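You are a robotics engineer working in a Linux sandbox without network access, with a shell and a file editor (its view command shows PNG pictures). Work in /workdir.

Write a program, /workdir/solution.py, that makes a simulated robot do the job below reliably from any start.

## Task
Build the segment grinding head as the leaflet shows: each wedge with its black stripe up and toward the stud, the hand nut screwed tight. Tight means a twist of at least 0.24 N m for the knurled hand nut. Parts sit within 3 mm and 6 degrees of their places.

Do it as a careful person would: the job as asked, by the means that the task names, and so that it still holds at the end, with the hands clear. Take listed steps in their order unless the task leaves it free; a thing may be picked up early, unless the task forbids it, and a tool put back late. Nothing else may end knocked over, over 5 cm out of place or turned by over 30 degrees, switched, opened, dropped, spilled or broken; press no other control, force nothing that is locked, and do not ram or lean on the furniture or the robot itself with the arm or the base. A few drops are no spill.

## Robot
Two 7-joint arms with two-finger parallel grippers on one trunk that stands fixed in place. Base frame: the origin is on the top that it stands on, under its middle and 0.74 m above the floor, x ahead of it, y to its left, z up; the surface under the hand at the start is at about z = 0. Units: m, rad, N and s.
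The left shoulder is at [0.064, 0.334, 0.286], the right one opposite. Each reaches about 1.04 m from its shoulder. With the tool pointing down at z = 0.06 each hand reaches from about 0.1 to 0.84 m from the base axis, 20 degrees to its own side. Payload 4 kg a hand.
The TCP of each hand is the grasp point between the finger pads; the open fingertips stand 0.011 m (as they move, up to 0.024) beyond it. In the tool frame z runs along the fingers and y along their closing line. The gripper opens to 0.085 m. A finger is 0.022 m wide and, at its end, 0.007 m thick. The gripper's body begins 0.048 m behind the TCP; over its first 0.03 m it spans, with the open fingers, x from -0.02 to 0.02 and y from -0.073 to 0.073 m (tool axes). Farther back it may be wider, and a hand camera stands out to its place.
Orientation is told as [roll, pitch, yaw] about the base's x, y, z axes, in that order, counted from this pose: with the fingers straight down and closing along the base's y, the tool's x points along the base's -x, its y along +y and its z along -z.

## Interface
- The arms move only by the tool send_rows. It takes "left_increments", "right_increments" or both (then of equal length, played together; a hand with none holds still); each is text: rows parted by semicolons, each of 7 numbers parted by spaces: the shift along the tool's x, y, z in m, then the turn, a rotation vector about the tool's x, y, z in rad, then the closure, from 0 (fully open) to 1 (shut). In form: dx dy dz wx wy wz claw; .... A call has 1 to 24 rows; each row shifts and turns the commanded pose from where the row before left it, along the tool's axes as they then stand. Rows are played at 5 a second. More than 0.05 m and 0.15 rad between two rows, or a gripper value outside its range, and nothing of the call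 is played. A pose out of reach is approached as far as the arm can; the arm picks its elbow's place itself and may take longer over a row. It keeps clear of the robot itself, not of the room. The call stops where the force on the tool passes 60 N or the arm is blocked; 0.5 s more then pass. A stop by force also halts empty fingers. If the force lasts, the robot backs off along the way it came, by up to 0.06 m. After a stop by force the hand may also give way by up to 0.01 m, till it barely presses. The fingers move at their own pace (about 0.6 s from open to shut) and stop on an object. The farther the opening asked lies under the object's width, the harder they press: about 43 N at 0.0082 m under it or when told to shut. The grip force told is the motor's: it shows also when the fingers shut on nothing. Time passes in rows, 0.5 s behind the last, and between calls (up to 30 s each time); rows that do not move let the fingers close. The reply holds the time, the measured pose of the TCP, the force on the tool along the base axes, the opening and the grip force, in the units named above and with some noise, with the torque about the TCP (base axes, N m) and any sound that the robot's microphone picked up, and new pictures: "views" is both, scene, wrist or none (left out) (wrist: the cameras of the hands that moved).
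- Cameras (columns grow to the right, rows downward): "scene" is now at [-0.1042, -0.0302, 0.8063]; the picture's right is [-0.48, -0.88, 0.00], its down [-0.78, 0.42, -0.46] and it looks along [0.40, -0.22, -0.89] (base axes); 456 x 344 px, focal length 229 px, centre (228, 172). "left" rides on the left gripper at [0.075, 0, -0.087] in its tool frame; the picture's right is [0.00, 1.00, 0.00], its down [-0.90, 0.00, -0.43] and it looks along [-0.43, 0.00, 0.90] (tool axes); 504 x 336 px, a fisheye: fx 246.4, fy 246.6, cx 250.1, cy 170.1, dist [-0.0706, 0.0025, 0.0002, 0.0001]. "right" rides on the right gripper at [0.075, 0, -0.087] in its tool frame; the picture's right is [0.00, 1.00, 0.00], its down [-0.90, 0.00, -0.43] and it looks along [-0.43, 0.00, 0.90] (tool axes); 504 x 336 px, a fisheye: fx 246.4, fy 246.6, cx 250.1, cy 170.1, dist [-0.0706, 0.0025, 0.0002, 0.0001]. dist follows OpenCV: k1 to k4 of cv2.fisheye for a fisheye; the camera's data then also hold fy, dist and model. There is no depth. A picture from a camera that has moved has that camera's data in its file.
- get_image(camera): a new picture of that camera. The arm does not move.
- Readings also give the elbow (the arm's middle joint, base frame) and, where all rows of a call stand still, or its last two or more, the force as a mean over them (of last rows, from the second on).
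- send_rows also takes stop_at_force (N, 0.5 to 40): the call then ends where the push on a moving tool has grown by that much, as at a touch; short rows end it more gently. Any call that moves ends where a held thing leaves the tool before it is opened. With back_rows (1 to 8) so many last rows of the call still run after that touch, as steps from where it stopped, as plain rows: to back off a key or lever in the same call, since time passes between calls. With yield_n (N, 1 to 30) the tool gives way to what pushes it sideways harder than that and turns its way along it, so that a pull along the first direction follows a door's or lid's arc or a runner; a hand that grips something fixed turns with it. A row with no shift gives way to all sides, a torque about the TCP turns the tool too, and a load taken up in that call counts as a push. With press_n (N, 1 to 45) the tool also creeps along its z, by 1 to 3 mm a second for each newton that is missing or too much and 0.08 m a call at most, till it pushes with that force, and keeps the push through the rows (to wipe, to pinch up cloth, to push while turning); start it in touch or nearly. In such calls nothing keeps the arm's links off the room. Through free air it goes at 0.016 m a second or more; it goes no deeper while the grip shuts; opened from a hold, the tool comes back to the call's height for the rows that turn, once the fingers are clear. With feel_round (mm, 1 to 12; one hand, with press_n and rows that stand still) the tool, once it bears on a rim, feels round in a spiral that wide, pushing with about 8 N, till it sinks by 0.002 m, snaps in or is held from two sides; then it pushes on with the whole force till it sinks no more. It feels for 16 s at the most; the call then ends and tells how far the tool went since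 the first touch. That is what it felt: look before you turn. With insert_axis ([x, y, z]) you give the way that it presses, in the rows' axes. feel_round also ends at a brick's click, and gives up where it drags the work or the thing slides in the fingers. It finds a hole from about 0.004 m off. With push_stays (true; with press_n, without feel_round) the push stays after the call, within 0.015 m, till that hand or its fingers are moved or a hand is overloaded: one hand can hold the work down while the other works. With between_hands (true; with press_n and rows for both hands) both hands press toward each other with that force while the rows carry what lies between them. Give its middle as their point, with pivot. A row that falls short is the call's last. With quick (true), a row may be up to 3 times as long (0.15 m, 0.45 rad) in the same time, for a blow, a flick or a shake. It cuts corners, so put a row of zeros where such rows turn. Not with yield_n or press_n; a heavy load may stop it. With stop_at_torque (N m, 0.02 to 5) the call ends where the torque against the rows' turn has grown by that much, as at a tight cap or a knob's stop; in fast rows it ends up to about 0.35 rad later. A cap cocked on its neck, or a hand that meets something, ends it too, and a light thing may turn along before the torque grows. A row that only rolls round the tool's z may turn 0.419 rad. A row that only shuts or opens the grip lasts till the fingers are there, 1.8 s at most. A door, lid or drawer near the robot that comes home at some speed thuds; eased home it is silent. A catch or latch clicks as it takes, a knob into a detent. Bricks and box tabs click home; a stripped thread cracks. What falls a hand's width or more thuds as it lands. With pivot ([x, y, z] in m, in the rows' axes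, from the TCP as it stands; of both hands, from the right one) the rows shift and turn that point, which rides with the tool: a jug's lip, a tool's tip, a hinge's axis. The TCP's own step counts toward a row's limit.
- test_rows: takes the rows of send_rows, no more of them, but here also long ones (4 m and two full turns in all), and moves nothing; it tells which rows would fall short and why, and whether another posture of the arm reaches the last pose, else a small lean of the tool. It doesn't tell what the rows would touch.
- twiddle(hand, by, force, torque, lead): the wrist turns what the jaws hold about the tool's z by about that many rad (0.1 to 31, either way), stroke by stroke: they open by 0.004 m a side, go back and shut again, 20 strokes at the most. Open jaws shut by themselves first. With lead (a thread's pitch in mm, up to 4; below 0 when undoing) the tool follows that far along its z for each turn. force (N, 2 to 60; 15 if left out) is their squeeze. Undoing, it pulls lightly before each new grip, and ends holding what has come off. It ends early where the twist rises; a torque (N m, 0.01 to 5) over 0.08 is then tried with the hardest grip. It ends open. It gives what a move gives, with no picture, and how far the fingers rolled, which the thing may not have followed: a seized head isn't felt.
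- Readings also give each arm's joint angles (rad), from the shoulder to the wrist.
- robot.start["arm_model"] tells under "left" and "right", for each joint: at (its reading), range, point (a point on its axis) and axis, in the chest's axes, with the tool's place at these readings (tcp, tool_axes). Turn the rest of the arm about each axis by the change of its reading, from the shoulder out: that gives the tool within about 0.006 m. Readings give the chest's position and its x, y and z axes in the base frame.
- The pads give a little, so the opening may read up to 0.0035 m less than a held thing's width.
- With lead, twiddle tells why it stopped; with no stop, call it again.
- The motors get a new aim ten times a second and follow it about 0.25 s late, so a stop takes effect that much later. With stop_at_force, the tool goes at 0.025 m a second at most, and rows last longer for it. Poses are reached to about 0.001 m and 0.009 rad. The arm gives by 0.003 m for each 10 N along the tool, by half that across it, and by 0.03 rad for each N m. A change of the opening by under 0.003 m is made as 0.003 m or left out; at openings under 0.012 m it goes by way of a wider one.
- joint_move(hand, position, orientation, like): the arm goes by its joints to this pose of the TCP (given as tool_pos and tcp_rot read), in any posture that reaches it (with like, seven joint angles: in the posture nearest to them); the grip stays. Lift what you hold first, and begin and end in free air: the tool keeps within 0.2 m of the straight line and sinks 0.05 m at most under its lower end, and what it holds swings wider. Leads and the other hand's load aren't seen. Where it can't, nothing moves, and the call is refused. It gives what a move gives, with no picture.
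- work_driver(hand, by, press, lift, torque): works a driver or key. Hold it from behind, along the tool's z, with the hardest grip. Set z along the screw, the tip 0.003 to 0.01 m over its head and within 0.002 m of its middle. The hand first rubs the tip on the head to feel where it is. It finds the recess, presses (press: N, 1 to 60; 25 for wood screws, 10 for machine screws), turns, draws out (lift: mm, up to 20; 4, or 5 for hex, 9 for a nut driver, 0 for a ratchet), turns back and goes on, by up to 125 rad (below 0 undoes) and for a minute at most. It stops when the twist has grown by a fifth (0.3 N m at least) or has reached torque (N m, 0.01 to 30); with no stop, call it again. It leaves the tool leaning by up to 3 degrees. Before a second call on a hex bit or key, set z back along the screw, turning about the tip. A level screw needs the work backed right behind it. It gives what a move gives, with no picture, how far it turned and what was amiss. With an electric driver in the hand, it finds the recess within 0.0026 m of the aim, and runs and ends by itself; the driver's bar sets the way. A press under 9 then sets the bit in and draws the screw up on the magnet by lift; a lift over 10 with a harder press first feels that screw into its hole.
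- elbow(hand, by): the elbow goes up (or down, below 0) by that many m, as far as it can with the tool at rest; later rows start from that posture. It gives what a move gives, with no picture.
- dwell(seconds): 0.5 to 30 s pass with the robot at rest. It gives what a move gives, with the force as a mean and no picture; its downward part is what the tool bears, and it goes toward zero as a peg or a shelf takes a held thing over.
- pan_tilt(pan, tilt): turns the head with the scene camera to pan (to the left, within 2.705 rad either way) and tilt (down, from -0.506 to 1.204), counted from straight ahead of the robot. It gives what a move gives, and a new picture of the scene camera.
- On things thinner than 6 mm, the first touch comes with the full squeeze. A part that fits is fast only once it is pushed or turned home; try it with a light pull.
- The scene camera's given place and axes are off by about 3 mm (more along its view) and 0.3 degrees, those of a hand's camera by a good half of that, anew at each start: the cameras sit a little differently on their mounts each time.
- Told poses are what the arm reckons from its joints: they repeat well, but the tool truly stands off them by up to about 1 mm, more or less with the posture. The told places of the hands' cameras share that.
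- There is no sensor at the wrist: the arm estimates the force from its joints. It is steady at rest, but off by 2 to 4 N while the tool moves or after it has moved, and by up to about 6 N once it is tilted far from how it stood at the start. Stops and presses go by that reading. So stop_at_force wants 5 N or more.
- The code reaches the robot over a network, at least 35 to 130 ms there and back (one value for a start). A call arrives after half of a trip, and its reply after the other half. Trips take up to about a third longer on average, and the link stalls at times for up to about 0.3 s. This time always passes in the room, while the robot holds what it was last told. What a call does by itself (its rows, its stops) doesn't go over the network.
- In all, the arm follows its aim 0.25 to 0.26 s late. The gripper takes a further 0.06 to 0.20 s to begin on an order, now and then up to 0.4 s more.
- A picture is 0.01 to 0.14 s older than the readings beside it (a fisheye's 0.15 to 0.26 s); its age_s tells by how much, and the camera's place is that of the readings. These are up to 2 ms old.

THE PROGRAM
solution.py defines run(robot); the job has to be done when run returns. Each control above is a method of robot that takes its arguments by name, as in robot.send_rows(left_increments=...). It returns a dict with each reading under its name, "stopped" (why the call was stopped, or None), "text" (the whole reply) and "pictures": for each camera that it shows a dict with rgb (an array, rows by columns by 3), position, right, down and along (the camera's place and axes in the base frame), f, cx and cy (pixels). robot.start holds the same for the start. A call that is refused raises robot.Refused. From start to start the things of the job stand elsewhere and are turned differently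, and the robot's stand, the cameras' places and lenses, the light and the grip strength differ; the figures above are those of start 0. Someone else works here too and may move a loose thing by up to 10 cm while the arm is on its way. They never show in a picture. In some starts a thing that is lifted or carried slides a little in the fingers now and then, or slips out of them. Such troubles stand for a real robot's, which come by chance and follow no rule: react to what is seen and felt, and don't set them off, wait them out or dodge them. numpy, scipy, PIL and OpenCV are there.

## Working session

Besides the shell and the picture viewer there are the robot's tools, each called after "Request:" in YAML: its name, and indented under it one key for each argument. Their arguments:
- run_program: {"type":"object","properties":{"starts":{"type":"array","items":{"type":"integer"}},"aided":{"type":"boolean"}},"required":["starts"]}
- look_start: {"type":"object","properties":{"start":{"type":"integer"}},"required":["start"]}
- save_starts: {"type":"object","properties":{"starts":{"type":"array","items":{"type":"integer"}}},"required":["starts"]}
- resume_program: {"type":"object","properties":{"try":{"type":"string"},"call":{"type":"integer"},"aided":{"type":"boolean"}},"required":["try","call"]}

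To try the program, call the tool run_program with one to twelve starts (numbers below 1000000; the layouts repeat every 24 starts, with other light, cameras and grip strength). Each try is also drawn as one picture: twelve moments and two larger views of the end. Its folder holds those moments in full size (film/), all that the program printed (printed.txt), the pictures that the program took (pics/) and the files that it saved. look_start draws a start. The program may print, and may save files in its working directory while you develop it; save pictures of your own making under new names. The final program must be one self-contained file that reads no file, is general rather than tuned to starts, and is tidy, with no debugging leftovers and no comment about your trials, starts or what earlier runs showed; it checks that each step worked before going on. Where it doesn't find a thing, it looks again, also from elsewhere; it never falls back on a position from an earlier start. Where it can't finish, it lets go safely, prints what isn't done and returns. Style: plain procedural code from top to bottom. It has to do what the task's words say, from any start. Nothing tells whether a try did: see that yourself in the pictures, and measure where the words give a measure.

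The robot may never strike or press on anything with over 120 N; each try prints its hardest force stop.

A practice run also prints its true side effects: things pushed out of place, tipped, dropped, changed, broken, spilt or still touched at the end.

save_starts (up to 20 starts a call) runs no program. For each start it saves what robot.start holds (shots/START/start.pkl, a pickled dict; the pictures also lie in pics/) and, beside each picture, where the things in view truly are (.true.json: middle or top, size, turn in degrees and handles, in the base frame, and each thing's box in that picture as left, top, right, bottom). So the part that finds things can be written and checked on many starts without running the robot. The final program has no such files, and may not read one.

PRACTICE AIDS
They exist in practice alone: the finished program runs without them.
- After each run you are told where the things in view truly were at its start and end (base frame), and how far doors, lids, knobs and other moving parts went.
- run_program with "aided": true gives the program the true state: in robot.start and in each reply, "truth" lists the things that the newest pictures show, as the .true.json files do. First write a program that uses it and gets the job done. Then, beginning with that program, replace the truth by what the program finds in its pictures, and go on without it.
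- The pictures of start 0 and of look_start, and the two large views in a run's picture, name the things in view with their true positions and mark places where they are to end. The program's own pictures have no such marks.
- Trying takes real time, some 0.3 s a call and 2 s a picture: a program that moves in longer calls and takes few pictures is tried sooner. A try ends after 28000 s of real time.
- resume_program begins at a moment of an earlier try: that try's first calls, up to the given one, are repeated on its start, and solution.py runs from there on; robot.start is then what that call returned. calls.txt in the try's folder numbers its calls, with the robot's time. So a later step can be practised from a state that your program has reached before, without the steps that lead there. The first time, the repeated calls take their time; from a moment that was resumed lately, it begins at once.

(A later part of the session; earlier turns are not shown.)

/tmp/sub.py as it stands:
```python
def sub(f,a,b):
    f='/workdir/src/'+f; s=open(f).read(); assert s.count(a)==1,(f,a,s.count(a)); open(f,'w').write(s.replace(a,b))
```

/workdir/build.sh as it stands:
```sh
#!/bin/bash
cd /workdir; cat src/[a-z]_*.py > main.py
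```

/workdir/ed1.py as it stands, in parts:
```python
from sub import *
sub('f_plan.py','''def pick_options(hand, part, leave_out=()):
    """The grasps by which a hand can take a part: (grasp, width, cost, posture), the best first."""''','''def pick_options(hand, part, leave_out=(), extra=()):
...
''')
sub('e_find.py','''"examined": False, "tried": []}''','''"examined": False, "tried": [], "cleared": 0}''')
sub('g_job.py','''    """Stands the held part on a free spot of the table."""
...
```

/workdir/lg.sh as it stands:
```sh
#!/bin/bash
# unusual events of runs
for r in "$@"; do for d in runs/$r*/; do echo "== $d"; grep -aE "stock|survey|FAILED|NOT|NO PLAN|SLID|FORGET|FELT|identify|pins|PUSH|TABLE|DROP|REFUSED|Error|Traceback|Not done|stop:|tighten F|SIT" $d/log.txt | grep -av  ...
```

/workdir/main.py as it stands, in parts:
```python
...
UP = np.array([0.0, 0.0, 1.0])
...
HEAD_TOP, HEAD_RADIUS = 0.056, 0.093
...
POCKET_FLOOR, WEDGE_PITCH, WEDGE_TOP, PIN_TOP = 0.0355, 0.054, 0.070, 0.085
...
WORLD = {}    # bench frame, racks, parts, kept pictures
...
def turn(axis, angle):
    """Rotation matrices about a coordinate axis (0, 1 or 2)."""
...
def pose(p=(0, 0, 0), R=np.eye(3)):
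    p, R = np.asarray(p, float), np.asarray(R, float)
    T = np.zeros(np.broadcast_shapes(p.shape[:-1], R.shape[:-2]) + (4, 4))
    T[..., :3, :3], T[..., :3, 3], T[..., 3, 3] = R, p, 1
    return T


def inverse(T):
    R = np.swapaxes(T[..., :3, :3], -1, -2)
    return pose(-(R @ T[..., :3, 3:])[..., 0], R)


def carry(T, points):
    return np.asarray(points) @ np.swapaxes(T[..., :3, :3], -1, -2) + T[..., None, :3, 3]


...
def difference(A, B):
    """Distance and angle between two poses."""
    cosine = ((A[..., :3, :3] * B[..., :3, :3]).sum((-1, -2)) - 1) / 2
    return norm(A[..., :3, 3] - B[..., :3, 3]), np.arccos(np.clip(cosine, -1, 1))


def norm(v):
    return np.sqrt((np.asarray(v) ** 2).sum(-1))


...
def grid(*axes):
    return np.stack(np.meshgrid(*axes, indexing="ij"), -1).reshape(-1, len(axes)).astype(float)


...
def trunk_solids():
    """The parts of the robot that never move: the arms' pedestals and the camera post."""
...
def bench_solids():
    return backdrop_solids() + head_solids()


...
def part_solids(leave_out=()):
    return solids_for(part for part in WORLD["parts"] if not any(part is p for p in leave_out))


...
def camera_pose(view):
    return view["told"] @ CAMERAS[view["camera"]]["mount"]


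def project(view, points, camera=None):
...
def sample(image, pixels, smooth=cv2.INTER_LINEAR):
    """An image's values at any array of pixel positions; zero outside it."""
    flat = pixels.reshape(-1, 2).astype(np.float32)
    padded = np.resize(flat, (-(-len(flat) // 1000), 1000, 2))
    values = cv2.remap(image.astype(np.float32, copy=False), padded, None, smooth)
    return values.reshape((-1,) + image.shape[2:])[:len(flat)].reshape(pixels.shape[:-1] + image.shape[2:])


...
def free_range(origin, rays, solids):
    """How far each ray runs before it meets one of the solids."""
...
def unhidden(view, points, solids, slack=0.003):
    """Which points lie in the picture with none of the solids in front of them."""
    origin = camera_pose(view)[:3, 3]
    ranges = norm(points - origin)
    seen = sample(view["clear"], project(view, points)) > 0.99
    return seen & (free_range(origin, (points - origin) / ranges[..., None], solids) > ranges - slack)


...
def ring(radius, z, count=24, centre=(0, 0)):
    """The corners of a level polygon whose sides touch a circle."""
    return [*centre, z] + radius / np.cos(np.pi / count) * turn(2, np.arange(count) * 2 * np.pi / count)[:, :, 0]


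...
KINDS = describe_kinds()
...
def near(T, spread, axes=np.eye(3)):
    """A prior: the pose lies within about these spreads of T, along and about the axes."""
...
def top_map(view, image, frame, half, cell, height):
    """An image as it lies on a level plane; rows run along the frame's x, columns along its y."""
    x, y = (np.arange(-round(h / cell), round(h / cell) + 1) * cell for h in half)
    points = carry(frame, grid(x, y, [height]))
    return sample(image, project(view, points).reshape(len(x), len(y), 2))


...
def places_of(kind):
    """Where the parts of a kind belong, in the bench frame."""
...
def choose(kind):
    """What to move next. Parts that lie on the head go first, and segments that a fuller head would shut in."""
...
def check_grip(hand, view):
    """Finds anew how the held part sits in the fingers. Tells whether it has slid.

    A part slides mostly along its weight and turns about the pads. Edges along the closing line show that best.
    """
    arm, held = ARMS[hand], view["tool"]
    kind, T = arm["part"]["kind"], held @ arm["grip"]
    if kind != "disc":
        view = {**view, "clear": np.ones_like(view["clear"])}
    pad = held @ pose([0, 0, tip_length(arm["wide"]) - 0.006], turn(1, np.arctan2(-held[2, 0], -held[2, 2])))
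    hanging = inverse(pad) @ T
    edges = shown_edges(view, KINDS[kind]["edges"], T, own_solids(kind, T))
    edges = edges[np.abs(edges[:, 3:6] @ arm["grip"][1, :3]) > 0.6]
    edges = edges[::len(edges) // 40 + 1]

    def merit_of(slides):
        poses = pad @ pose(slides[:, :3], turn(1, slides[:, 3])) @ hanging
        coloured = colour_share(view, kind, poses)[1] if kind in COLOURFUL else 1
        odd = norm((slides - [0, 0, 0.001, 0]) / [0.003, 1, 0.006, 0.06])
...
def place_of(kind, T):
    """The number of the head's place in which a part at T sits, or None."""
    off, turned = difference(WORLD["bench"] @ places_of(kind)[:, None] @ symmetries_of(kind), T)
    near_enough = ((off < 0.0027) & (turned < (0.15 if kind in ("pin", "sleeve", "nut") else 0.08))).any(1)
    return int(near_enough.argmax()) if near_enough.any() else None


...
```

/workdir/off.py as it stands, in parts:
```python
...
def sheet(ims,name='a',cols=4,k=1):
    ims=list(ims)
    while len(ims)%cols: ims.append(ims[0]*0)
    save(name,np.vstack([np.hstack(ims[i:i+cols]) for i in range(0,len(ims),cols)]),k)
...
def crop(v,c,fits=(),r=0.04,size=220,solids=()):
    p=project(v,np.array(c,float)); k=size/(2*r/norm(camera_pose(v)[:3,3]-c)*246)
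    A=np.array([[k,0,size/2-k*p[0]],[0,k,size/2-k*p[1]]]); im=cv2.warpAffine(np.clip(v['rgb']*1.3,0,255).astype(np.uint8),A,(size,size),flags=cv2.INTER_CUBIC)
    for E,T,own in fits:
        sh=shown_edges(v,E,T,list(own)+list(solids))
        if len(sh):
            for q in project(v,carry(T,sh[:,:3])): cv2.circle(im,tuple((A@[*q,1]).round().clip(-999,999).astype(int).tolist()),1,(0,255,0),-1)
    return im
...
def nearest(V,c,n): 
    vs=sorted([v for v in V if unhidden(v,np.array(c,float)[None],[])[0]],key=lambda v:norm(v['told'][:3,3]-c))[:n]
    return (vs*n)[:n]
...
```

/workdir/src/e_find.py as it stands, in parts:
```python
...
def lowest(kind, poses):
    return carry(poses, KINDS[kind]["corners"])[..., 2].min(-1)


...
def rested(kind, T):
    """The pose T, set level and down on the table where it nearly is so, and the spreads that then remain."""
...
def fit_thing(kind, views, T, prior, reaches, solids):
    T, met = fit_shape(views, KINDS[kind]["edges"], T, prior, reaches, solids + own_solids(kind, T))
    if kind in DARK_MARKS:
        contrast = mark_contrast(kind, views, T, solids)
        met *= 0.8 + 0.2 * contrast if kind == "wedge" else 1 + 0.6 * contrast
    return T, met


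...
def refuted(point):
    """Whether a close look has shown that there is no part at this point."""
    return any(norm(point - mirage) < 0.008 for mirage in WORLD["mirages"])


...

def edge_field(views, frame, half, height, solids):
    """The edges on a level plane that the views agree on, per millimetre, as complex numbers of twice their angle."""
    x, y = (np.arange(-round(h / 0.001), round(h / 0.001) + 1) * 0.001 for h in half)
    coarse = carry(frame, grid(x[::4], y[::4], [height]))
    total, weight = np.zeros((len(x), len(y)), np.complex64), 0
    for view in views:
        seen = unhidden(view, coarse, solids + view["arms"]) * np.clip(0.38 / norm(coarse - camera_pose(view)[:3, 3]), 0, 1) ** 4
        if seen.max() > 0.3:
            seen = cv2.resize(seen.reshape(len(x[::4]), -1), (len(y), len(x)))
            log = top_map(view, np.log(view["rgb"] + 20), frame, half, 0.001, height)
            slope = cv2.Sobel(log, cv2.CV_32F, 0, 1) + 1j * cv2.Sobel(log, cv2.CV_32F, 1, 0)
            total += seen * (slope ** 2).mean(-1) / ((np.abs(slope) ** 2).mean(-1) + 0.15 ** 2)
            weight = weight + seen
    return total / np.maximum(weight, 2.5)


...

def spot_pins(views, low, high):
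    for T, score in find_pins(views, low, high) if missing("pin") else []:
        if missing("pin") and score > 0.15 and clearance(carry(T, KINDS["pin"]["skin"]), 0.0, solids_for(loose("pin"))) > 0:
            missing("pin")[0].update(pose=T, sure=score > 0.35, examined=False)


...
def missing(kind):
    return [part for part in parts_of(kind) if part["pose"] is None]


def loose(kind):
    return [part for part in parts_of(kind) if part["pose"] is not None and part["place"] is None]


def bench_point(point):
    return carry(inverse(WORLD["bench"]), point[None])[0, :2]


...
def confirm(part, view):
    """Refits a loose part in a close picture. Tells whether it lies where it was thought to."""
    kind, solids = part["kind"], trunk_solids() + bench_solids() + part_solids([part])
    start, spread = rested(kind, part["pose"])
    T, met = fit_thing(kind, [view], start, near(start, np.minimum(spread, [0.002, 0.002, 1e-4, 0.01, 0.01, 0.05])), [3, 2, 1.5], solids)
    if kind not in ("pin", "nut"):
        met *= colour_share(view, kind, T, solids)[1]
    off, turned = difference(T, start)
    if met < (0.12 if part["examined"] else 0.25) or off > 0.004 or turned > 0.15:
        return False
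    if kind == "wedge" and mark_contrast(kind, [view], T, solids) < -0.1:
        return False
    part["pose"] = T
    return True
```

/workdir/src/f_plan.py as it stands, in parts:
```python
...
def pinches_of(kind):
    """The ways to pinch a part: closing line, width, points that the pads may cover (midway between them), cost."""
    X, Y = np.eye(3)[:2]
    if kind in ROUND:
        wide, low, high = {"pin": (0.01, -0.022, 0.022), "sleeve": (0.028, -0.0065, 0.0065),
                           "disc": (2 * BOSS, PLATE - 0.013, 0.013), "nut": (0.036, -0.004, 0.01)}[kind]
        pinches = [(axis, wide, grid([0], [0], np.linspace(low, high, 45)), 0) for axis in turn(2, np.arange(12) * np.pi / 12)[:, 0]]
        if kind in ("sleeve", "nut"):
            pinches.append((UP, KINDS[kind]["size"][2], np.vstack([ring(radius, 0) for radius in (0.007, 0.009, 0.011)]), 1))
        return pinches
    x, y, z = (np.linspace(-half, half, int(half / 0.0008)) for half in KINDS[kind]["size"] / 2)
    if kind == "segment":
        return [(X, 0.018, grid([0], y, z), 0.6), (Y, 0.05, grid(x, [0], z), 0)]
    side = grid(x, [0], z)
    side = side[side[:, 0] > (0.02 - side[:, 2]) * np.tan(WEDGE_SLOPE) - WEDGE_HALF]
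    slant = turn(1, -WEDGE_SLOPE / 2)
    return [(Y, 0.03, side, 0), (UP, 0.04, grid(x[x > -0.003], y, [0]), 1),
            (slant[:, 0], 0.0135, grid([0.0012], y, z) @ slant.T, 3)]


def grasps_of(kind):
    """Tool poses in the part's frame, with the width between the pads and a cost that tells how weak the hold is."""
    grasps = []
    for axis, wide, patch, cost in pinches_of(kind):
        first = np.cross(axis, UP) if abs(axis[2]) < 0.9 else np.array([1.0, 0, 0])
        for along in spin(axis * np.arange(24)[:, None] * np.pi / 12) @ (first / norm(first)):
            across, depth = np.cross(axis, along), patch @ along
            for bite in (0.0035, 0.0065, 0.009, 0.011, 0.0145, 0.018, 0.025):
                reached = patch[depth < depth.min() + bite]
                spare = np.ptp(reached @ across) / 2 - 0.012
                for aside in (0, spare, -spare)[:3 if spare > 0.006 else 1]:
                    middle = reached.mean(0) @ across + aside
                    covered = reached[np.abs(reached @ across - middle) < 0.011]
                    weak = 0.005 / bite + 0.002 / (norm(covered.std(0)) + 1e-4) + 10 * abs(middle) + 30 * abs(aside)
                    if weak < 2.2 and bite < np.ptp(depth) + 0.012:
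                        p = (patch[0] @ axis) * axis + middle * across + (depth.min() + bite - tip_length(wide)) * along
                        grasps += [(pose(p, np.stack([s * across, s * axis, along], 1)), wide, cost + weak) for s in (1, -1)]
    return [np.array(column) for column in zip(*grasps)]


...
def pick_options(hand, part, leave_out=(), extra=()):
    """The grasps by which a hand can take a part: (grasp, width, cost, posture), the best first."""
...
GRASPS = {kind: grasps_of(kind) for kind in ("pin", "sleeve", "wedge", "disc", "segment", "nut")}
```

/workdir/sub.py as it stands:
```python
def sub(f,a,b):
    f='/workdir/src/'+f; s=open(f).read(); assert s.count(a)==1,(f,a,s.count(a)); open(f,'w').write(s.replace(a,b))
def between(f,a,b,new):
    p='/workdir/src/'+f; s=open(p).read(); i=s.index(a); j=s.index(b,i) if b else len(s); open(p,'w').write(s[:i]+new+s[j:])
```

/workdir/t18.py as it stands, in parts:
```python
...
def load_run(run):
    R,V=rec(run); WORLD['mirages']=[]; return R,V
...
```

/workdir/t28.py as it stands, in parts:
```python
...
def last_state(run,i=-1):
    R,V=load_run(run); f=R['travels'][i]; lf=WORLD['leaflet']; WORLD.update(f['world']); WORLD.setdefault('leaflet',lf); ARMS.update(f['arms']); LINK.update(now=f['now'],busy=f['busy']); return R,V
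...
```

```bash
cd /workdir; for d in runs/0{15,16,17,18,19,20,21,24}_*/; do grep -a "FORGET.*by note" $d/log.txt | sed "s/ #[0-9]*\]/]/; s/  */ /g; s/FORGET//; s/by note//; s|^|${d:5:11} |"; done | tr '\n' ';' | sed 's/;/; /g' | fold -w 220; echo; N=14 W=130 ./lg.sh 025_start48 025_start49 025_start55 025_start58
```

```text
021_start11 [ 170.3]  segment  [139. -17. 207.]; 021_start12 [ 290.6]  wedge  [ 20. -291. 179.]; 021_start12 [ 313.8]  wedge  [-178. -264. 148.]; 021_start12 [ 405.3]  wedge  [ -60. -318. 155.]; 021_start13 [ 667.4]  nut
  [ -64. -247. 237.]; 021_start53 [ 341.3]  wedge  [-75. -12. 180.]; 021_start53 [ 504.1]  wedge  [ 41. -130. 178.]; 021_start53 [ 707.6]  wedge  [ -86. -406. 154.]; 021_start9/ [ 247.3]  wedge  [105. -45. 180.]; 024_sta
rt22 [ 331.2]  wedge  [-221. -238. 149.]; 024_start22 [ 426.4]  wedge  [ 21. 382. 178.]; 024_start22 [ 474.9]  wedge  [ 35. 368. 165.]; 024_start23 [ 531.2]  segment  [ 94. 309. 200.]; 024_start23 [ 635.1]  segment  [119
. 361. 208.]; 024_start37 [ 411.9]  segment  [-116. -94. 189.]; 024_start37 [ 442.9]  segment  [-111. -96. 191.]; 024_start40 [ 543.9]  wedge  [-222. -197. 152.]; 024_start40 [ 829.1]  disc  [ 55. 318. 136.]; 024_start43
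 [ 169.5]  sleeve  [ 10. -84. 184.]; 024_start43 [ 270.1]  wedge  [121. 8. 157.]; 024_start43 [ 500.6]  disc  [-141. 385. 159.]; 024_start44 [ 196.0]  wedge  [-115. 78. 142.]; 024_start44 [ 639.3]  wedge  [-237. -379. 16
2.]; 
== runs/025_start48/
[ 64.3] stock {'wedge': (0, 1)} ['right']
[ 108.9] FORGET pin by note [ 22. -124. 169.]
[ 111.7] DELIVER FAILED lost
[ 126.8] pins [('0.28', '[ -8.3 -131.2 5.1] up [-0.98 0.19 -0. ]', 'T [-0.3 2.5 -0.1] tilt 90 (mine 90)'
[ 148.5] pins [('0.15', '[ -8. -127.6 5. ] up [-0.98 0.21 0. ]', 'T [-0.7 -1. -0. ] tilt 90 (mine 90)')]
[ 148.5] pins [('0.17', '[ -2.4 -31.3 62.5] ', 'T [ -6.3 -97.3 -57.5] tilt 90 (mine 0)'
[ 172.4] pins [('0.12', '[ -5.4 -24. 58. ] up [ 0. -0. 1.]', 'T [ -3.4 -104.6 -53. ] tilt 90 (mine 0)'
[ 172.4] pins [('0.15', '[-1.8 25. 58. ] ', 'T [ -7.1 -153.7 -53. ] tilt 90 (mine 0)'
[ 187.4] pins [('0.09', '[ 6.1 56.9 61. ] up [1. 0.02 0. ]', 'T [ -59. -285.6 -32. ] tilt 0 (mine 90)'
[ 187.4] pins [('0.14', '[ 4.4 -74.6 61. ] up [ 1. -0.01 0. ]', 'T [ -57.1 -154. -32. ] tilt 0 (mine 90)'
[ 220.4] survey
[ 258.2] pins [('0.18', '[ -7.9 -129.5 4.9] up [-0.98 0.22 -0. ]', 'T [ 8.2 96.9 58.1] tilt 0 (mine 90)'
[ 303.9] pins [('0.17', '[ -9. -129.6 5. ] up [-1. 0.09 0. ]', 'T [0.3 0.9 0. ] tilt 90 (mine 90)')]
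[ 303.9] plan wedge right TABLE cost 7.3 [ -52.8 -104.8 20. ]  w 30 tilt 15
== runs/025_start49/
[ 104.4] FORGET pin by note [ 13. -156. 200.]
[ 107.3] DELIVER FAILED lost
[ 119.1] pins [('0.45', '[ 11.7 -156.9 40.3] ', 'T [ 0.7 -0.2 0.7] tilt 0 (mine 0)'
[ 134.5] FORGET pin by note [ 12. -156. 169.]
[ 136.6] TAKE FAILED 0.0099 0.0
[ 146.2] pins [('0.48', '[ 10.6 -157.1 40.3] ', 'T [ 0.8 -0. 0.7] tilt 0 (mine 0)'
[ 163.5] FORGET pin by note [ 18. -123. 193.]
[ 166.4] DELIVER FAILED lost
[ 178.5] pins [('0.22', '[ 0.6 66.4 61. ] up [1. 0.01 0. ]', 'T [ 56. -183.5 -56. ] tilt 90 (mine 90)'
[ 201.1] pins [('0.13', '[-1.6 72.4 61. ] up [-1. 0.05 -0. ]', 'T [ 58.2 -189.5 -56. ] tilt 90 (mine 90)'
[ 201.1] pins [('0.20', '[-59.1 30. 61. ] up [0.52 0.85 0. ]', 'T [ 115.7 -147. -56. ] tilt 90 (mine 90)'
[ 224.6] pins [('0.13', '[-66.4 37.1 60.9] up [0.48 0.88 0. ]', 'T [ 123. -154.1 -55.9] tilt 90 (mine 90)'
[ 224.6] pins [('0.17', '[ 53.7 -111.8 5. ] up [0.86 0.51 0. ]', 'T [ 2.7 -5.3 0. ] tilt 90 (mine 90)'
[ 242.5] pins [('0.15', '[ 55.4 -117.9 4.9] up [0.97 0.23 0. ]', 'T [1. 0.8 0.1] tilt 90 (mine 90)'
== runs/025_start55/
[ 69.6] stock {'disc': (0, 1), 'pin': (0, 2)} ['right']
[ 108.1] pins [('0.27', '[ -50.6 -221.9 28.6] ', 'T [-0.6 0.8 0.4] tilt 0 (mine 0)')]
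[ 125.8] pins [('0.31', '[ 8.7 -223.4 28.5] ', 'T [0.1 0.4 0.5] tilt 0 (mine 0)'
[ 138.5] FORGET pin by note [ 29. -113. 207.]
[ 141.4] DELIVER FAILED lost
[ 155.1] pins [('0.22', '[-58.2 30.1 61.1] up [ 0.47 0.88 -0. ]', 'T [ 110.8 -146.2 -56.1] tilt 90 (mine 90)'
[ 170.5] pins [('0.12', '[-65.1 36.1 60.9] up [ 0.44 0.9 -0. ]', 'T [ 13.8 -257.1 -31.9] tilt 0 (mine 90)'
[ 170.5] pins [('0.20', '[ 4. 67.6 61. ] up [1. 0.01 0. ]', 'T [ -55.3 -288.6 -32. ] tilt 0 (mine 90)'
[ 199.4] pins [('0.13', '[ 0.6 71.7 60.9] up [ 1. 0.04 -0. ]', 'T [ -52. -292.7 -31.9] tilt 0 (mine 90)'
[ 199.4] pins [('0.17', '[ 0.4 -69.6 61. ] up [ 1. -0.01 0. ]', 'T [ -51.7 -151.5 -32. ] tilt 0 (mine 90)'
[ 214.4] pins [('0.13', '[ 1. -70.3 61. ] up [ 1. -0. 0.]', 'T [ 51.8 -45.8 -56. ] tilt 90 (mine 90)'
[ 214.4] pins [('0.17', '[137.5 -3.1 5. ] up [-0.99 0.1 -0. ]', 'T [ -84.8 -112.8 -0. ] tilt 90 (mine 90)'
[ 231.3] pins [('0.20', '[137.1 2. 5. ] up [-0.97 0.23 0. ]', 'T [ -84.4 -118. 0. ] tilt 90 (mine 90)')]
[ 255.3] plan segment right TABLE cost 6.2 [140.2 15.7 42.5]  w 50 tilt 0
== runs/025_start58/
[ 64.7] survey
[ 162.5] stock {'disc': (0, 1), 'segment': (0, 1)} ['right']
[ 184.3] FORGET pin by note [ 3. -154. 176.]
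[ 187.2] DELIVER FAILED lost
[ 199.8] pins [('0.47', '[ 3.4 -154.6 40.3] ', 'T [ 0.5 -0.1 0.7] tilt 0 (mine 0)'
[ 240.2] FORGET pin by note [ -29. -159. 207.]
[ 243.0] DELIVER FAILED lost
[ 255.4] pins [('0.38', '[ -28.7 -156.6 40.3] up [ 0. -0. 1.]', 'T [0.6 0.9 0.7] tilt 0 (mine 0)'
[ 271.4] FORGET pin by note [ -2. -88. 212.]
[ 274.2] DELIVER FAILED lost
[ 284.6] pins [('0.19', '[-3.9 64.7 61. ] up [ 1. -0.02 0. ]', 'T [ 4.3 -96.3 2. ] tilt 0 (mine 90)'
[ 313.3] pins [('0.12', '[-3.7 75. 61. ] up [-1. 0.07 0. ]', 'T [ 4.1 -106.7 2. ] tilt 0 (mine 90)'
[ 313.3] pins [('0.17', '[ -2.8 -72.6 61. ] up [ 1. -0. -0.]', 'T [ 5.5 10.9 -10. ] tilt 55 (mine 90)'
[ 327.9] pins [('0.11', '[ -1.3 -65. 61. ] up [0.46 0.89 0. ]', 'T [ 4.1 3.4 -10. ] tilt 55 (mine 90)'grep: runs/015_start10//log.txt: No such file or directory
grep: runs/015_start15//log.txt: No such file or directory
grep: runs/015_start7//log.txt: No such file or directory
grep: runs/015_start8//log.txt: No such file or directory
grep: runs/016_start10//log.txt: No such file or directory
grep: runs/016_start15//log.txt: No such file or directory
grep: runs/016_start7//log.txt: No such file or directory
grep: runs/016_start8//log.txt: No such file or directory
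grep: runs/017_start0//log.txt: No such file or directory
grep: runs/017_start8//log.txt: No such file or directory
grep: runs/020_start29//log.txt: No such file or directory
```

```bash
cd /workdir; cat > t34.py <<'E'
from t28 import *
ims=[]
for run,c,t0,t1 in [('025_start48',[0.286,-0.504,0.005],126,150),('025_start49',[0.401,-0.542,0.005],224,245),('025_start55',[0.348,-0.592,0.005],140,156),('025_start58',[0.247,-0.537,0.051],313,330)]:
    R,V=load_run(run); c=np.array(c)
    vs=[v for v in V if t0<v['now']['clock']<t1][:3]; ws=nearest([v for v in V if v['now']['clock']>t1],c,2)
    ims+=[crop(v,c,r=.05,size=220) for v in (vs+ws+ws)[:5]]
sheet(ims,cols=5)
E
python t34.py
```

```text
(no output)
```

View /workdir/view/a.png

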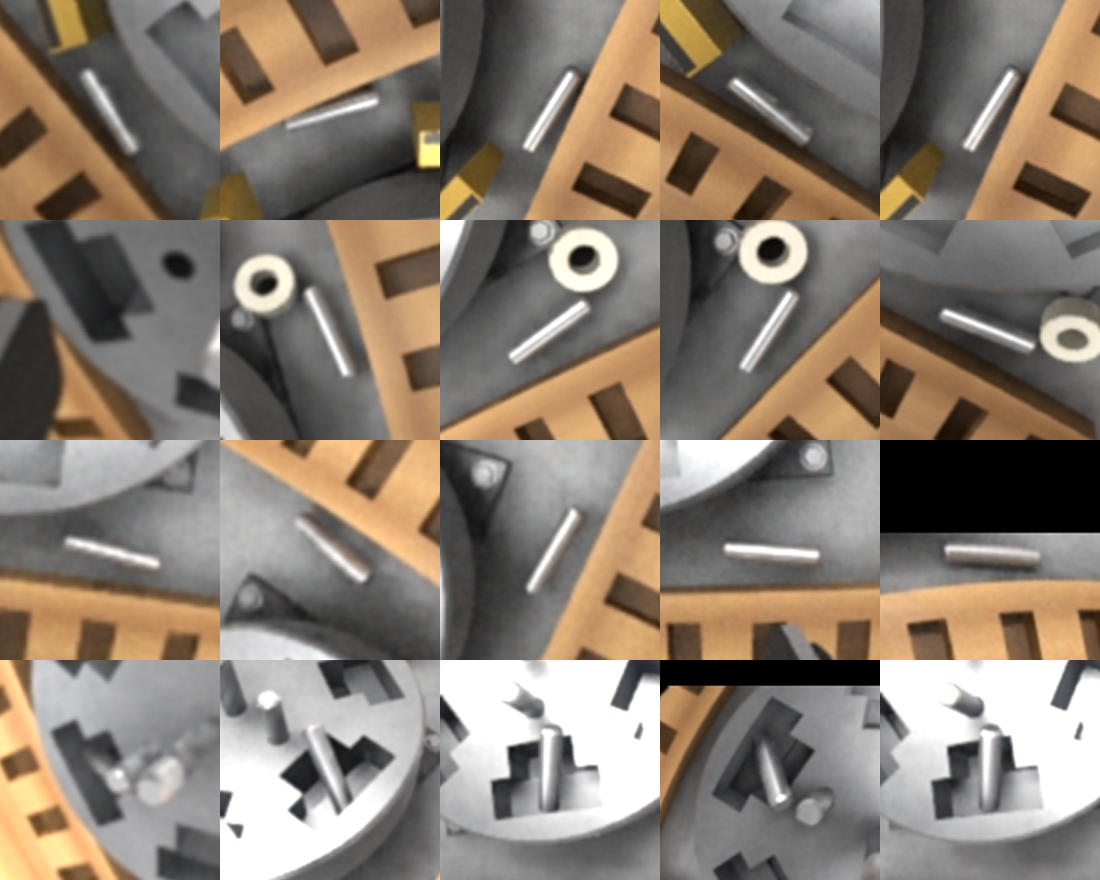

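```bash
cd /workdir; sed -n 140,309p src/d_shape.py
```

```text
        inner = inner[apart > 2.2]
    edges = np.vstack([outline, inner])
    return edges[unhidden(view, carry(T, edges[:, :3]), solids)] if len(edges) else edges


def nudged(T, x):
    """A pose shifted and turned along its own axes."""
    return T @ pose(x[:3], spin(x[3:6]))


def refine(views, shown, placing, count, prior, reaches):
    """Finds the count numbers x for which placing(x, view), a shape's and a camera's pose, best explains the edges.

    prior(x) tells in standard deviations how far x is from what is known otherwise.
    Also gives, for each view, how well each edge point is met (0 to 1).
    """
    def misses(x):
        seen = [project(view, carry(T, points), camera) for view, points, _, _ in matches for T, camera in [placing(x, view)]]
        return np.concatenate([((p - target) * normals).sum(1) for p, (_, _, target, normals) in zip(seen, matches)] + [prior(x)])

    x = np.zeros(count)
    for reach in reaches:
        matches, found = [], []
        for view, edges in zip(views, shown):
            T, camera = placing(x, view)
            pixels, normals = picture_normals(view, carry(T, edges[:, :3]), edges[:, 3:6] @ T[:3, :3].T, camera)
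            offsets, there = edge_offsets(view, pixels, normals, reach)
            matches.append((view, edges[:, :3], pixels + offsets[:, None] * normals, normals))
            found.append(there)
        found = np.concatenate(found)
        miss = misses(x)
        slopes = np.stack([misses(x + step) - miss for step in 1e-5 * np.eye(count)], 1) / 1e-5
        step, weights = np.zeros(count), np.ones(len(miss))
        for _ in range(4):
            weights[:len(found)] = found / (1 + ((miss + slopes @ step)[:len(found)] / (0.25 * reach)) ** 2)
            step = -np.linalg.solve((slopes.T * weights) @ slopes + np.eye(count), (slopes.T * weights) @ miss)
        x = x + step
    met = found * np.exp(-((miss + slopes @ step)[:len(found)] / 0.8) ** 2)
    return x, np.split(met, np.cumsum([len(edges) for edges in shown])[:-1])


def fit_shape(views, edges, T, prior, reaches, solids=()):
    """The pose near T at which a shape meets the pictures' edges, and how well it does (0 to 1)."""
    shown = [(view, shown_edges(view, edges, T, [*view["arms"], *solids])) for view in views]
    shown = [pair for pair in shown if len(pair[1]) > 5]
    if not shown:
        return T, 0.0
    x, met = refine(*zip(*shown), lambda x, view: (nudged(T, x), camera_pose(view)), 6, lambda x: prior(nudged(T, x)), reaches)
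    return nudged(T, x), np.concatenate(met).mean()


def near(T, spread, axes=np.eye(3)):
    """A prior: the pose lies within about these spreads of T, along and about the axes."""
    def prior(found):
        R = found[:3, :3] @ T[:3, :3].T
        turned = np.array([R[2, 1] - R[1, 2], R[0, 2] - R[2, 0], R[1, 0] - R[0, 1]]) / 2
        return np.r_[(found[:3, 3] - T[:3, 3]) @ axes, turned @ axes] / spread
    return prior


# ---------------------------------------------------------------- finding the head

def top_map(view, image, frame, half, cell, height):
    """An image as it lies on a level plane; rows run along the frame's x, columns along its y."""
    x, y = (np.arange(-round(h / cell), round(h / cell) + 1) * cell for h in half)
    points = carry(frame, grid(x, y, [height]))
    return sample(image, project(view, points).reshape(len(x), len(y), 2))


def guess_benches(views):
    """Bench frames that would put the two wooden racks where the pictures show wood."""
    middle, cell, half = pose([0.3, 0, 0]), 0.01, (0.7, 1.2)
    wood = np.max([top_map(v, v["colours"]["wood"] & v["clear"], middle, half, cell, 0.015) for v in views], 0)
    wood = cv2.GaussianBlur(wood, (0, 0), 2)
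    guesses = []
    for yaw in np.radians(np.arange(-80, 81, 4)):
        local = grid(*[np.arange(-35, 36) * cell] * 2, [0]) @ turn(2, yaw)
        racks = (np.abs(local[:, 0]) < 0.125) & (np.abs(np.abs(local[:, 1]) - 0.205) < 0.045)
        score = cv2.filter2D(wood, -1, (racks / racks.sum()).reshape(71, 71), borderType=cv2.BORDER_CONSTANT)
        for i, j in np.argwhere((score == ndimage.maximum_filter(score, 21)) & (score > 0.08)):
            guesses.append((score[i, j], middle @ pose([i * cell - half[0], j * cell - half[1], 0], turn(2, yaw))))
    kept = []
    for _, bench in sorted(guesses, key=lambda guess: -guess[0]):
        if all(difference(bench, known)[0] > 0.12 for known in kept):
            kept.append(bench)
    return kept


def match_head(view, bench):
    """The frame near bench at which the head's rims best meet the picture's edges, and how well (0 to 1)."""
    cell, half = 0.001, 0.2
    grey = top_map(view, np.log(view["rgb"].mean(-1) + 20), bench, (half, half), cell, HEAD_TOP)
    slope = cv2.Sobel(grey, cv2.CV_32F, 0, 1) + 1j * cv2.Sobel(grey, cv2.CV_32F, 1, 0)
    field = slope ** 2 / (np.abs(slope) ** 2 + 0.1 ** 2)
    points, tangents = HEAD_EDGES[:, :3], HEAD_EDGES[:, 3:6]
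    best = (-1, bench)
    for yaw in np.radians(np.arange(-29, 30, 2)):
        R = turn(2, yaw)
        cells, along = np.round(points @ R.T / cell).astype(int) + 100, tangents @ R.T
        stamp = np.zeros((201, 201), complex)
        stamp[cells[:, 0], cells[:, 1]] = -(along[:, 0] + 1j * along[:, 1]) ** 2 / len(points)
        score = sum(cv2.matchTemplate(part(field).astype(np.float32), part(stamp).astype(np.float32), cv2.TM_CCORR)
                    for part in (np.real, np.imag))
        i, j = np.unravel_index(score.argmax(), score.shape)
        if score[i, j] > best[0]:
            best = (score[i, j], bench @ pose([(i + 100) * cell - half, (j + 100) * cell - half, 0], R))
    return best[1], best[0]


def find_leaflet(views):
    """Finds where the leaflet's foot stands: there its outline has paper on the inside and none on the outside."""
    def outline(margin):
        half = LEAFLET_WIDTH / 2 + margin
        return carry(EASEL, np.vstack([grid([0], [-half, half], np.linspace(0.02, 0.2, 12)), grid([0], np.linspace(-0.2, 0.2, 12), [-margin])]))

    feet = grid(np.arange(0.14, 0.24, 0.006), np.arange(-0.2, 0.2, 0.004), [0])
    points = carry(WORLD["bench"] @ pose(feet), np.vstack([outline(-0.006), outline(0.006)]))
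    total, weight = 0, 10
    for view in views:
        inside, outside = np.split(sample(np.log(view["rgb"][..., 0] + 20), project(view, points)), 2, 1)
        seen = np.logical_and(*np.split(unhidden(view, points, view["arms"] + trunk_solids()), 2, 1))
        total, weight = total + (seen * np.clip(inside - outside, -0.3, 0.3)).sum(1), weight + seen.sum(1)
    WORLD["leaflet"] = feet[np.argmax(total / weight)]


def calibrate(hand):
    """Pictures the head from all round, to learn its place and how the hand's camera sits on its mount."""
    views = []
    for k in range(4):
        middle = WORLD["bench"][:3, 3] + HEAD_TOP * UP
        side = turn(2, polar(hand, pose(middle))[0] + (k - 1.5) * np.pi / 2)[:, 0]
        view = look_at(hand, middle, [0.31, 0.36] if k % 2 == 0 else [0.21, 0.25, 0.3], side=side, limit=4)
        if view is None:
            continue
        if not views:
            bench, score = match_head(view, WORLD["bench"])
            if score < 0.3:
                continue
            WORLD["bench"] = bench
        views.append(view)
    if len(views) < 2:
        return False
    bench = WORLD["bench"]
    spread = np.array([0.02, 0.02, 1e-5, 1e-5, 1e-5, 0.1, 6e-4, 6e-4, 8e-4, 5e-4, 5e-4, 5e-4])
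    shown = [shown_edges(view, HEAD_EDGES, bench, []) for view in views]
    x, met = refine(views, shown, lambda x, view: (nudged(bench, x), nudged(view["told"], x[6:])), 12,
                    lambda x: x / spread, [5, 4, 3, 3, 2, 2, 1.5])
    if np.concatenate(met).mean() < 0.35:
        return False
    WORLD["bench"], CAMERAS[hand]["mount"] = nudged(bench, x), nudged(np.eye(4), x[6:])
    WORLD["views"] += views
    return True


def find_head(views):
    """Finds the head, turning the scene camera if need be, and calibrates the hands that can reach it."""
    for pan in (None, -0.7, 0.0, 0.7):
        if pan is not None:
            LINK["now"] = LINK["robot"].pan_tilt(pan=pan, tilt=1.0)
            views = [snap("scene")] + views
        matches = [match_head(views[0], bench) for bench in guess_benches(views)[:3]]
        for bench, score in sorted(matches, key=lambda match: -match[1]):
            if score > 0.25:
                WORLD["bench"] = bench
                find_leaflet(views)
                hands = [hand for hand in HANDS if norm(bench[:2, 3] - ARMS[hand]["shoulder"][:2]) < 0.65]
                WORLD["hands"] = [hand for hand in hands if calibrate(hand)]
                if WORLD["hands"]:
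                    return True
    return False
```

```bash
cd /workdir; cat > ed2.py <<'E'
from sub import *
between('e_find.py','def edge_field(','def spot_pins','''def level_field(views, frame, half, height, solids, feature):
    """The mean of a feature of the views' colours on a level plane, per millimetre."""
    x, y = (np.arange(-round(h / 0.001), round(h / 0.001) + 1) * 0.001 for h in half)
    coarse = carry(frame, grid(x[::4], y[::4], [height]))
    total, weight = np.zeros((len(x), len(y)), np.float32), 0
    for view in views:
        seen = unhidden(view, coarse, solids + view["arms"]) * np.clip(0.38 / norm(coarse - camera_pose(view)[:3, 3]), 0, 1) ** 4
        if seen.max() > 0.3:
            seen = cv2.resize(seen.reshape(len(x[::4]), -1).astype(np.float32), (len(y), len(x)))
            total = total + seen * feature(top_map(view, np.log(view["rgb"] + 20), frame, half, 0.001, height))
            weight = weight + seen
    return total / np.maximum(weight, min(len(views), 2.5))


def edges_in(log):
    """Edges, as complex numbers of twice their angle."""
    slope = cv2.Sobel(log, cv2.CV_32F, 0, 1) + 1j * cv2.Sobel(log, cv2.CV_32F, 1, 0)
    return (slope ** 2).mean(-1) / ((np.abs(slope) ** 2).mean(-1) + 0.15 ** 2)


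def gleams_in(log):
    """Narrow grey things that are brighter than what lies on both sides of them."""
    streak = cv2.morphologyEx(log[..., 2], cv2.MORPH_TOPHAT, cv2.getStructuringElement(cv2.MORPH_ELLIPSE, (11, 11)))
    return cv2.GaussianBlur(streak ** 2 / (streak ** 2 + 0.15 ** 2) * (np.ptp(log, axis=-1) < 0.15), (0, 0), 1.2)


def mean_at(field, points):
    """For each place of a field: its mean at these points round that place."""
    (rows, columns), padded = field.shape, np.pad(field, 35)
    return sum(padded[i:i + rows, j:j + columns] for i, j in np.round(points[:, :2] / 0.001).astype(int) + 35) / len(points)


def match_ends(field):
    """How well each place of an edge field shows the round end of a standing pin."""
    arc = grid([0.0046], [-0.001, 0, 0.001], [0])
    met = [mean_at((field * np.exp(-2j * angle)).real, arc @ turn(2, angle).T) for angle in np.arange(8) * np.pi / 4]
    return [np.exp(np.log(np.clip(met, 0.05, 1)).mean(0))], [np.eye(3)]


def match_bars(field):
    """For each heading, how well each place of a gleam field shows a streak as long as a pin."""
    headings, scores = turn(2, np.arange(36) * np.pi / 36), []
    for R in headings:
        *thirds, before, after = (mean_at(field, grid(x + np.array([-0.004, 0, 0.004]), [0], [0]) @ R.T) for x in (-0.016, 0, 0.016, -0.029, 0.029))
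        beside = mean_at(field, grid([-0.015, 0, 0.015], [-0.007, 0.007], [0]) @ R.T)
        scores.append((np.min(thirds, 0) + np.mean(thirds, 0) - np.maximum(before, after) - beside) / 2)
    return scores, headings @ turn(1, np.pi / 2)


def guess_pins(views, low, high, solids):
    """Pins mirror what is round them. Standing ones are told by their round end, lying ones by their gleam."""
    frame, half = WORLD["bench"] @ pose([*(np.add(low, high) / 2), 0]), np.subtract(high, low) / 2
    guesses = []
    for ground, holes in ((0, []), (0.018, [0.006]), (HEAD_TOP, [PIN_TOP - 0.045, POCKET_FLOOR])):
        ways = [(foot + 0.0225, foot + 0.045, edges_in, match_ends) for foot in [ground, *holes]]
        for middle, height, feature, match in ways + [(ground + 0.005, ground + 0.009, gleams_in, match_bars)]:
            scores, turns = match(level_field(views, frame, half, height, solids, feature))
            best, which = np.max(scores, 0), np.argmax(scores, 0)
            for i, j in np.argwhere((best == ndimage.maximum_filter(best, 15)) & (best > 0.2)):
                T = frame @ pose([*((np.array([i, j]) - np.array(best.shape) // 2) * 0.001), middle], turns[which[i, j]])
                drop = free_range(T[:3, 3] * [1, 1, 0] + UP, -UP[None], solids)[0]
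                if abs(1 - min(drop, 1) - ground) < 0.004:
                    guesses.append((best[i, j], T))
    return sorted(guesses, key=lambda guess: -guess[0])


def find_pins(views, low, high):
    """The poses of pins between two corners on the bench, and how credible each is; the best first."""
    solids, found = trunk_solids() + bench_solids() + part_solids(), []
    for score, T in guess_pins(views, low, high, solids)[:40]:
        if T[2, 2] > 0.9:
            some = sorted(views, key=lambda view: difference(view["told"], T)[0])[:6]
            end = carry(T, [[0, 0, 0.0225]])
            grey = np.concatenate([sample(view["colours"]["grey"], project(view, end))[unhidden(view, end, solids)] for view in some])
            T, met = fit_thing("pin", some, T, near(T, [0.002, 0.002, 3e-4, 0.01, 0.01, 0.1]), [2, 1.5, 1.5], solids)
            score *= met * (grey.sum() > 0.6 * len(grey))
        if not refuted(T[:3, 3]):
            found.append((T, score))
    return sorted(found, key=lambda fit: -fit[1])


''')
E
python ed2.py; ./build.sh; cat > t35.py <<'E'
from t28 import *
for run in sys.argv[1:]:
  for d in sorted(glob.glob(f'runs/{run}*')):
    R,V=load_run(d[5:]); n=0
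    for k in R['pins']:
        WORLD.update(parts=k['parts'],bench=k['bench'],leaflet=k['leaflet']); views=[V[i] for i in k['idx']]
        if np.ptp([k['low'],k['high']],axis=0).max()>.5 and n: continue
        n+=np.ptp([k['low'],k['high']],axis=0).max()>.5
        known=[p['pose'][:3,3] for p in k['parts'] if p['kind']=='pin' and p['pose'] is not None]
        ts={tuple(t['centre']):t for T in R['truth'][max(k['idx'])-4:max(k['idx'])] for t in T or [] if 'pin' in t['name']}
        ts=[t for t in ts.values() if all(norm(t['centre']-p)>.006 for p in known) and (bench_point(np.array(t['centre']))>k['low']).all() and (bench_point(np.array(t['centre']))<k['high']).all()]
        t0=time.time(); F=find_pins(views,k['low'],k['high']); out=[]
        for t in ts:
            m=[(s,T) for T,s in F if norm(T[:3,3]-t['centre'])<.006]
            out.append('tilt%d:'%t['tilt']+('%.2f e%.1f'%(m[0][0],1000*norm(m[0][1][:3,3]-t['centre'])) if m else 'MISS'))
        ph=[(s,T) for T,s in F if all(norm(T[:3,3]-t['centre'])>.02 for t in ts)]
        lie=[x for x in ph if abs(x[1][2,2])<.5]; st=[x for x in ph if abs(x[1][2,2])>.5]
        print(d[9:],round(k['clock']),len(views),'|',*out,'| false',*['%s %.2f %s'%(nm,p[0][0],(carry(inverse(k['bench']),p[0][1][None,:3,3])[0]*1000).round().astype(int)) for nm,p in (('lie',lie),('st',st)) if p and p[0][0]>.14],'%.0fs'%(time.time()-t0))
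E
python t35.py 025 2>&1 | cut -c1-130 | awk '!/\| \| false [0-9]*s/' | head -90
```

```text
start48 64 14 | tilt0:0.49 e0.8 tilt0:0.54 e0.9 | false lie 0.34 [ 178 -205    5] 2s
start48 127 3 | tilt90:0.84 e0.9 | false lie 0.30 [ 4 74 61] st 0.17 [ -2 -31  62] 2s
start48 148 3 | tilt90:0.80 e0.8 | false 0s
start48 148 3 | tilt90:0.84 e0.9 | false lie 0.30 [ 4 74 61] st 0.17 [ -2 -31  62] 2s
start48 172 3 | tilt90:0.84 e0.9 | false lie 0.30 [ 4 74 61] st 0.17 [ -2 -31  62] 2s
start48 187 3 | tilt90:0.84 e0.9 | false lie 0.30 [ 4 74 61] st 0.17 [ -2 -31  62] 2s
start48 258 10 | tilt90:0.70 e0.7 | false lie 0.49 [ 178 -124    5] st 0.18 [  81 -312   22] 27s
start48 304 3 | tilt90:0.79 e0.3 | false 0s
start49 66 14 | tilt0:0.44 e0.6 tilt0:0.47 e0.6 | false 2s
start49 119 3 | tilt0:0.45 e1.0 | false lie 0.27 [ 66 -58  61] st 0.17 [-11  -7  58] 2s
start49 146 3 | tilt0:0.48 e1.1 | false lie 0.27 [ 65 -59  61] st 0.17 [-13  -6  58] 2s
start49 178 3 | tilt90:0.84 e1.0 | false lie 0.30 [  77 -114    5] st 0.14 [-4 23 62] 2s
start49 201 3 | | false lie 0.27 [-5 87 61] 0s
start49 201 3 | tilt90:0.84 e1.0 | false lie 0.30 [  77 -114    5] st 0.14 [-4 23 62] 2s
start49 225 3 | tilt90:0.84 e1.0 | false lie 0.30 [  77 -114    5] st 0.14 [-4 23 62] 2s
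start49 242 3 | tilt90:0.85 e0.8 | false 0s
start49 242 3 | tilt90:0.84 e1.0 | false lie 0.30 [  77 -114    5] st 0.14 [-4 23 62] 2s
start49 306 10 | tilt90:0.78 e1.5 | false 24s
start49 350 3 | tilt90:0.85 e1.1 | false 0s
start51 59 14 | tilt0:0.43 e1.4 tilt0:0.43 e1.6 | false 2s
start51 118 3 | tilt0:0.41 e1.4 | false st 0.25 [89 14 58] 2s
start52 61 14 | tilt0:0.35 e1.2 tilt0:0.30 e0.7 | false lie 0.22 [  1 -84  61] 2s
start52 114 3 | tilt0:0.28 e1.0 | false 0s
start52 167 3 | tilt0:0.54 e0.8 | false 2s
start55 70 14 | tilt0:0.29 e0.9 tilt0:0.28 e0.5 | false 2s
start55 108 3 | tilt0:0.27 e1.1 | false 0s
start55 126 3 | tilt0:0.31 e0.6 | false 0s
start55 155 3 | tilt90:0.76 e0.3 | false lie 0.43 [-2 76 61] st 0.15 [ 57 -62  58] 3s
start55 170 3 | tilt90:0.76 e0.3 | false lie 0.43 [-2 76 61] st 0.15 [ 57 -62  58] 3s
start55 199 3 | | false lie 0.31 [ 1 86 61] 0s
start55 199 3 | tilt90:0.76 e0.3 | false lie 0.43 [-2 76 61] st 0.15 [ 57 -62  58] 2s
start55 214 3 | tilt90:0.76 e0.3 | false lie 0.43 [-2 76 61] st 0.15 [ 57 -62  58] 3s
start56 68 14 | tilt0:0.42 e1.5 tilt0:0.42 e0.6 | false 2s
start56 147 3 | tilt0:0.42 e0.9 | false lie 0.46 [ 180 -187    5] st 0.25 [  9 -58  58] 3s
start58 65 14 | tilt0:0.44 e1.3 tilt0:0.39 e2.3 | false 2s
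start58 200 3 | tilt0:0.47 e0.9 | false st 0.19 [-10  -1  62] 3s
start58 255 3 | tilt0:0.38 e1.3 | false 3s
start58 285 3 | tilt55:MISS | false lie 0.44 [ 4 73 61] 3s
start58 313 3 | tilt55:MISS | false lie 0.44 [ 4 73 61] 3s
start58 328 3 | tilt55:MISS | false lie 0.21 [ -3 -87  61] 0s
start58 328 3 | tilt55:MISS | false lie 0.44 [ 4 73 61] 4s
start58 364 13 | tilt55:MISS | false 49s
start58 760 3 | tilt55:MISS | false lie 0.25 [-74  52  61] st 0.26 [-10  36  58] 3s
start58 782 3 | | false lie 0.32 [-2 76 61] 1s
start58 782 3 | tilt55:MISS | false lie 0.25 [-74  52  61] st 0.26 [-10  36  58] 3s
start58 814 3 | tilt55:MISS | false lie 0.25 [-74  52  61] st 0.26 [-10  36  58] 3s
start58 1265 3 | tilt55:MISS | false lie 0.25 [ -2 -85  61] 1s
start61 66 14 | tilt0:0.28 e0.6 tilt0:0.21 e0.7 | false 3s
start61 112 3 | tilt0:0.37 e1.9 | false lie 0.21 [-111 -219   23] 0s
start61 164 3 | tilt0:0.37 e1.7 | false 3s
```

```bash
cd /workdir; cat > ed3.py <<'E'
from sub import *
between('e_find.py','def find_pins(','def spot_pins','''def find_pins(views, low, high):
    """The poses of pins between two corners on the bench, and how credible each is; the best first. Those in holes are likelier."""
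    solids, found = trunk_solids() + bench_solids() + part_solids(), []
    for score, T in guess_pins(views, low, high, solids)[:60]:
        if T[2, 2] > 0.9:
            some = sorted(views, key=lambda view: difference(view["told"], T)[0])[:6]
            end, foot = carry(T, [[0, 0, 0.0225]]), lowest("pin", T)
            grey = np.concatenate([sample(view["colours"]["grey"], project(view, end))[unhidden(view, end, solids)] for view in some])
            T, met = fit_thing("pin", some, T, near(T, [0.002, 0.002, 3e-4, 0.01, 0.01, 0.1]), [2, 1.5, 1.5], solids)
            likely = 1.7 if 0.003 < foot < 0.01 or place_of("pin", T) is not None else 0.6 if foot > 0.03 else 1
            score *= met * likely * (grey.sum() > 0.6 * len(grey))
        else:
            score **= 3
        if not refuted(T[:3, 3]):
            found.append((T, score))
    return sorted(found, key=lambda fit: -fit[1])


''')
sub('e_find.py','''    start, spread = rested(kind, part["pose"])
    T, met = fit_thing(kind, [view]''','''    if kind == "pin" and abs(part["pose"][2, 2]) < 0.5:
        return part["examined"]
    start, spread = rested(kind, part["pose"])
    T, met = fit_thing(kind, [view]''')
sub('e_find.py','''Tells whether it lies where it was thought to."""''','''Tells whether it lies where it was thought to.

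    One picture can't tell that of a lying pin, which has to have been examined instead.
    """''')
sub('f_plan.py','''        if kind in ("sleeve", "nut"):
            pinches.append((UP, KINDS[kind]["size"][2], np.vstack([ring(radius, 0) for radius in (0.007, 0.009, 0.011)]), 1))
''','''        if kind != "disc":
            radii = (0.002, 0.004) if kind == "pin" else (0.007, 0.009, 0.011)
            pinches.append((UP, KINDS[kind]["size"][2], np.vstack([ring(radius, 0) for radius in radii]), 1))
''')
sub('f_plan.py','''                spare = np.ptp(reached @ across) / 2 - 0.012
''','''                spare = abs(np.ptp(reached @ across) / 2 - 0.012) - 0.002 * (kind == "pin")
''')
E
python ed3.py; ./build.sh; cat > t36.py <<'E'
from t28 import *
print({k:len(v[0]) for k,v in GRASPS.items()})
for run,c,y,t0 in [('025_start48',[0.286,-0.504,0.005],79,127),('025_start49',[0.401,-0.542,0.005],-81,178),('025_start55',[0.348,-0.592,0.005],82,155)]:
    R,V=load_run(run); k=[k for k in R['pins'] if k['clock']>t0-1][0]
    f=[i for i,t in enumerate(R['travels']) if t['now']['clock']>t0-8][0]; last_state(run,f)
    WORLD.update(parts=k['parts'])
    for p in WORLD['parts']: p['tried']=[]; p['cleared']=0
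    T,s=find_pins([V[i] for i in k['idx']],k['low'],k['high'])[0]; part=missing('pin')[0]; part['pose']=T
    for p in loose('pin'):
        if p is not part: p['place']=0; p['pose']=WORLD['bench']@places_of('pin')[0]
    g=pick_options('right',part); print(run,round(s,2),mm(T),len(g[0]),np.unique(g[1]))
    t=time.time(); p=choose('pin'); print(p and (p['part']['kind'],{k:v for k,v in p.items() if k in('cost','hand','to_head','wide','push')}),time.time()-t)
E
python t36.py
```

```text
{'pin': 7128, 'sleeve': 6432, 'wedge': 1418, 'disc': 5712, 'segment': 1080, 'nut': 6144}
025_start48 0.6 [ 285.19 -503.66    5.   -122.     10.76  122.  ] 0 []
('wedge', {'cost': np.float64(7.223742381656519), 'hand': 'right', 'to_head': False, 'wide': np.float64(0.03)}) 3.754403591156006
025_start49 0.59 [ 400.19 -541.47    5.     -3.96   89.94    3.96] 0 []
('sleeve', {'cost': np.float64(9.063872372536736), 'hand': 'right', 'to_head': False, 'wide': np.float64(0.028)}) 4.2083420753479
025_start55 0.43 [ 347.7  -591.91    5.   -122.03   10.71  122.03] 0 []
('pin', {'cost': np.float64(10.001020020848232), 'hand': 'right', 'push': array([0.063, 0.   , 0.   ]), 'wide': 0.0}) 4.618253707885742
numpy/_core/_methods.py:222: RuntimeWarning: Degrees of freedom <= 0 for slice
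  ret = _var(a, axis=axis, dtype=dtype, out=out, ddof=ddof,
numpy/_core/_methods.py:180: RuntimeWarning: invalid value encountered in divide
  arrmean = um.true_divide(arrmean, div, out=arrmean,
numpy/_core/_methods.py:211: RuntimeWarning: invalid value encountered in divide
  ret = um.true_divide(
```

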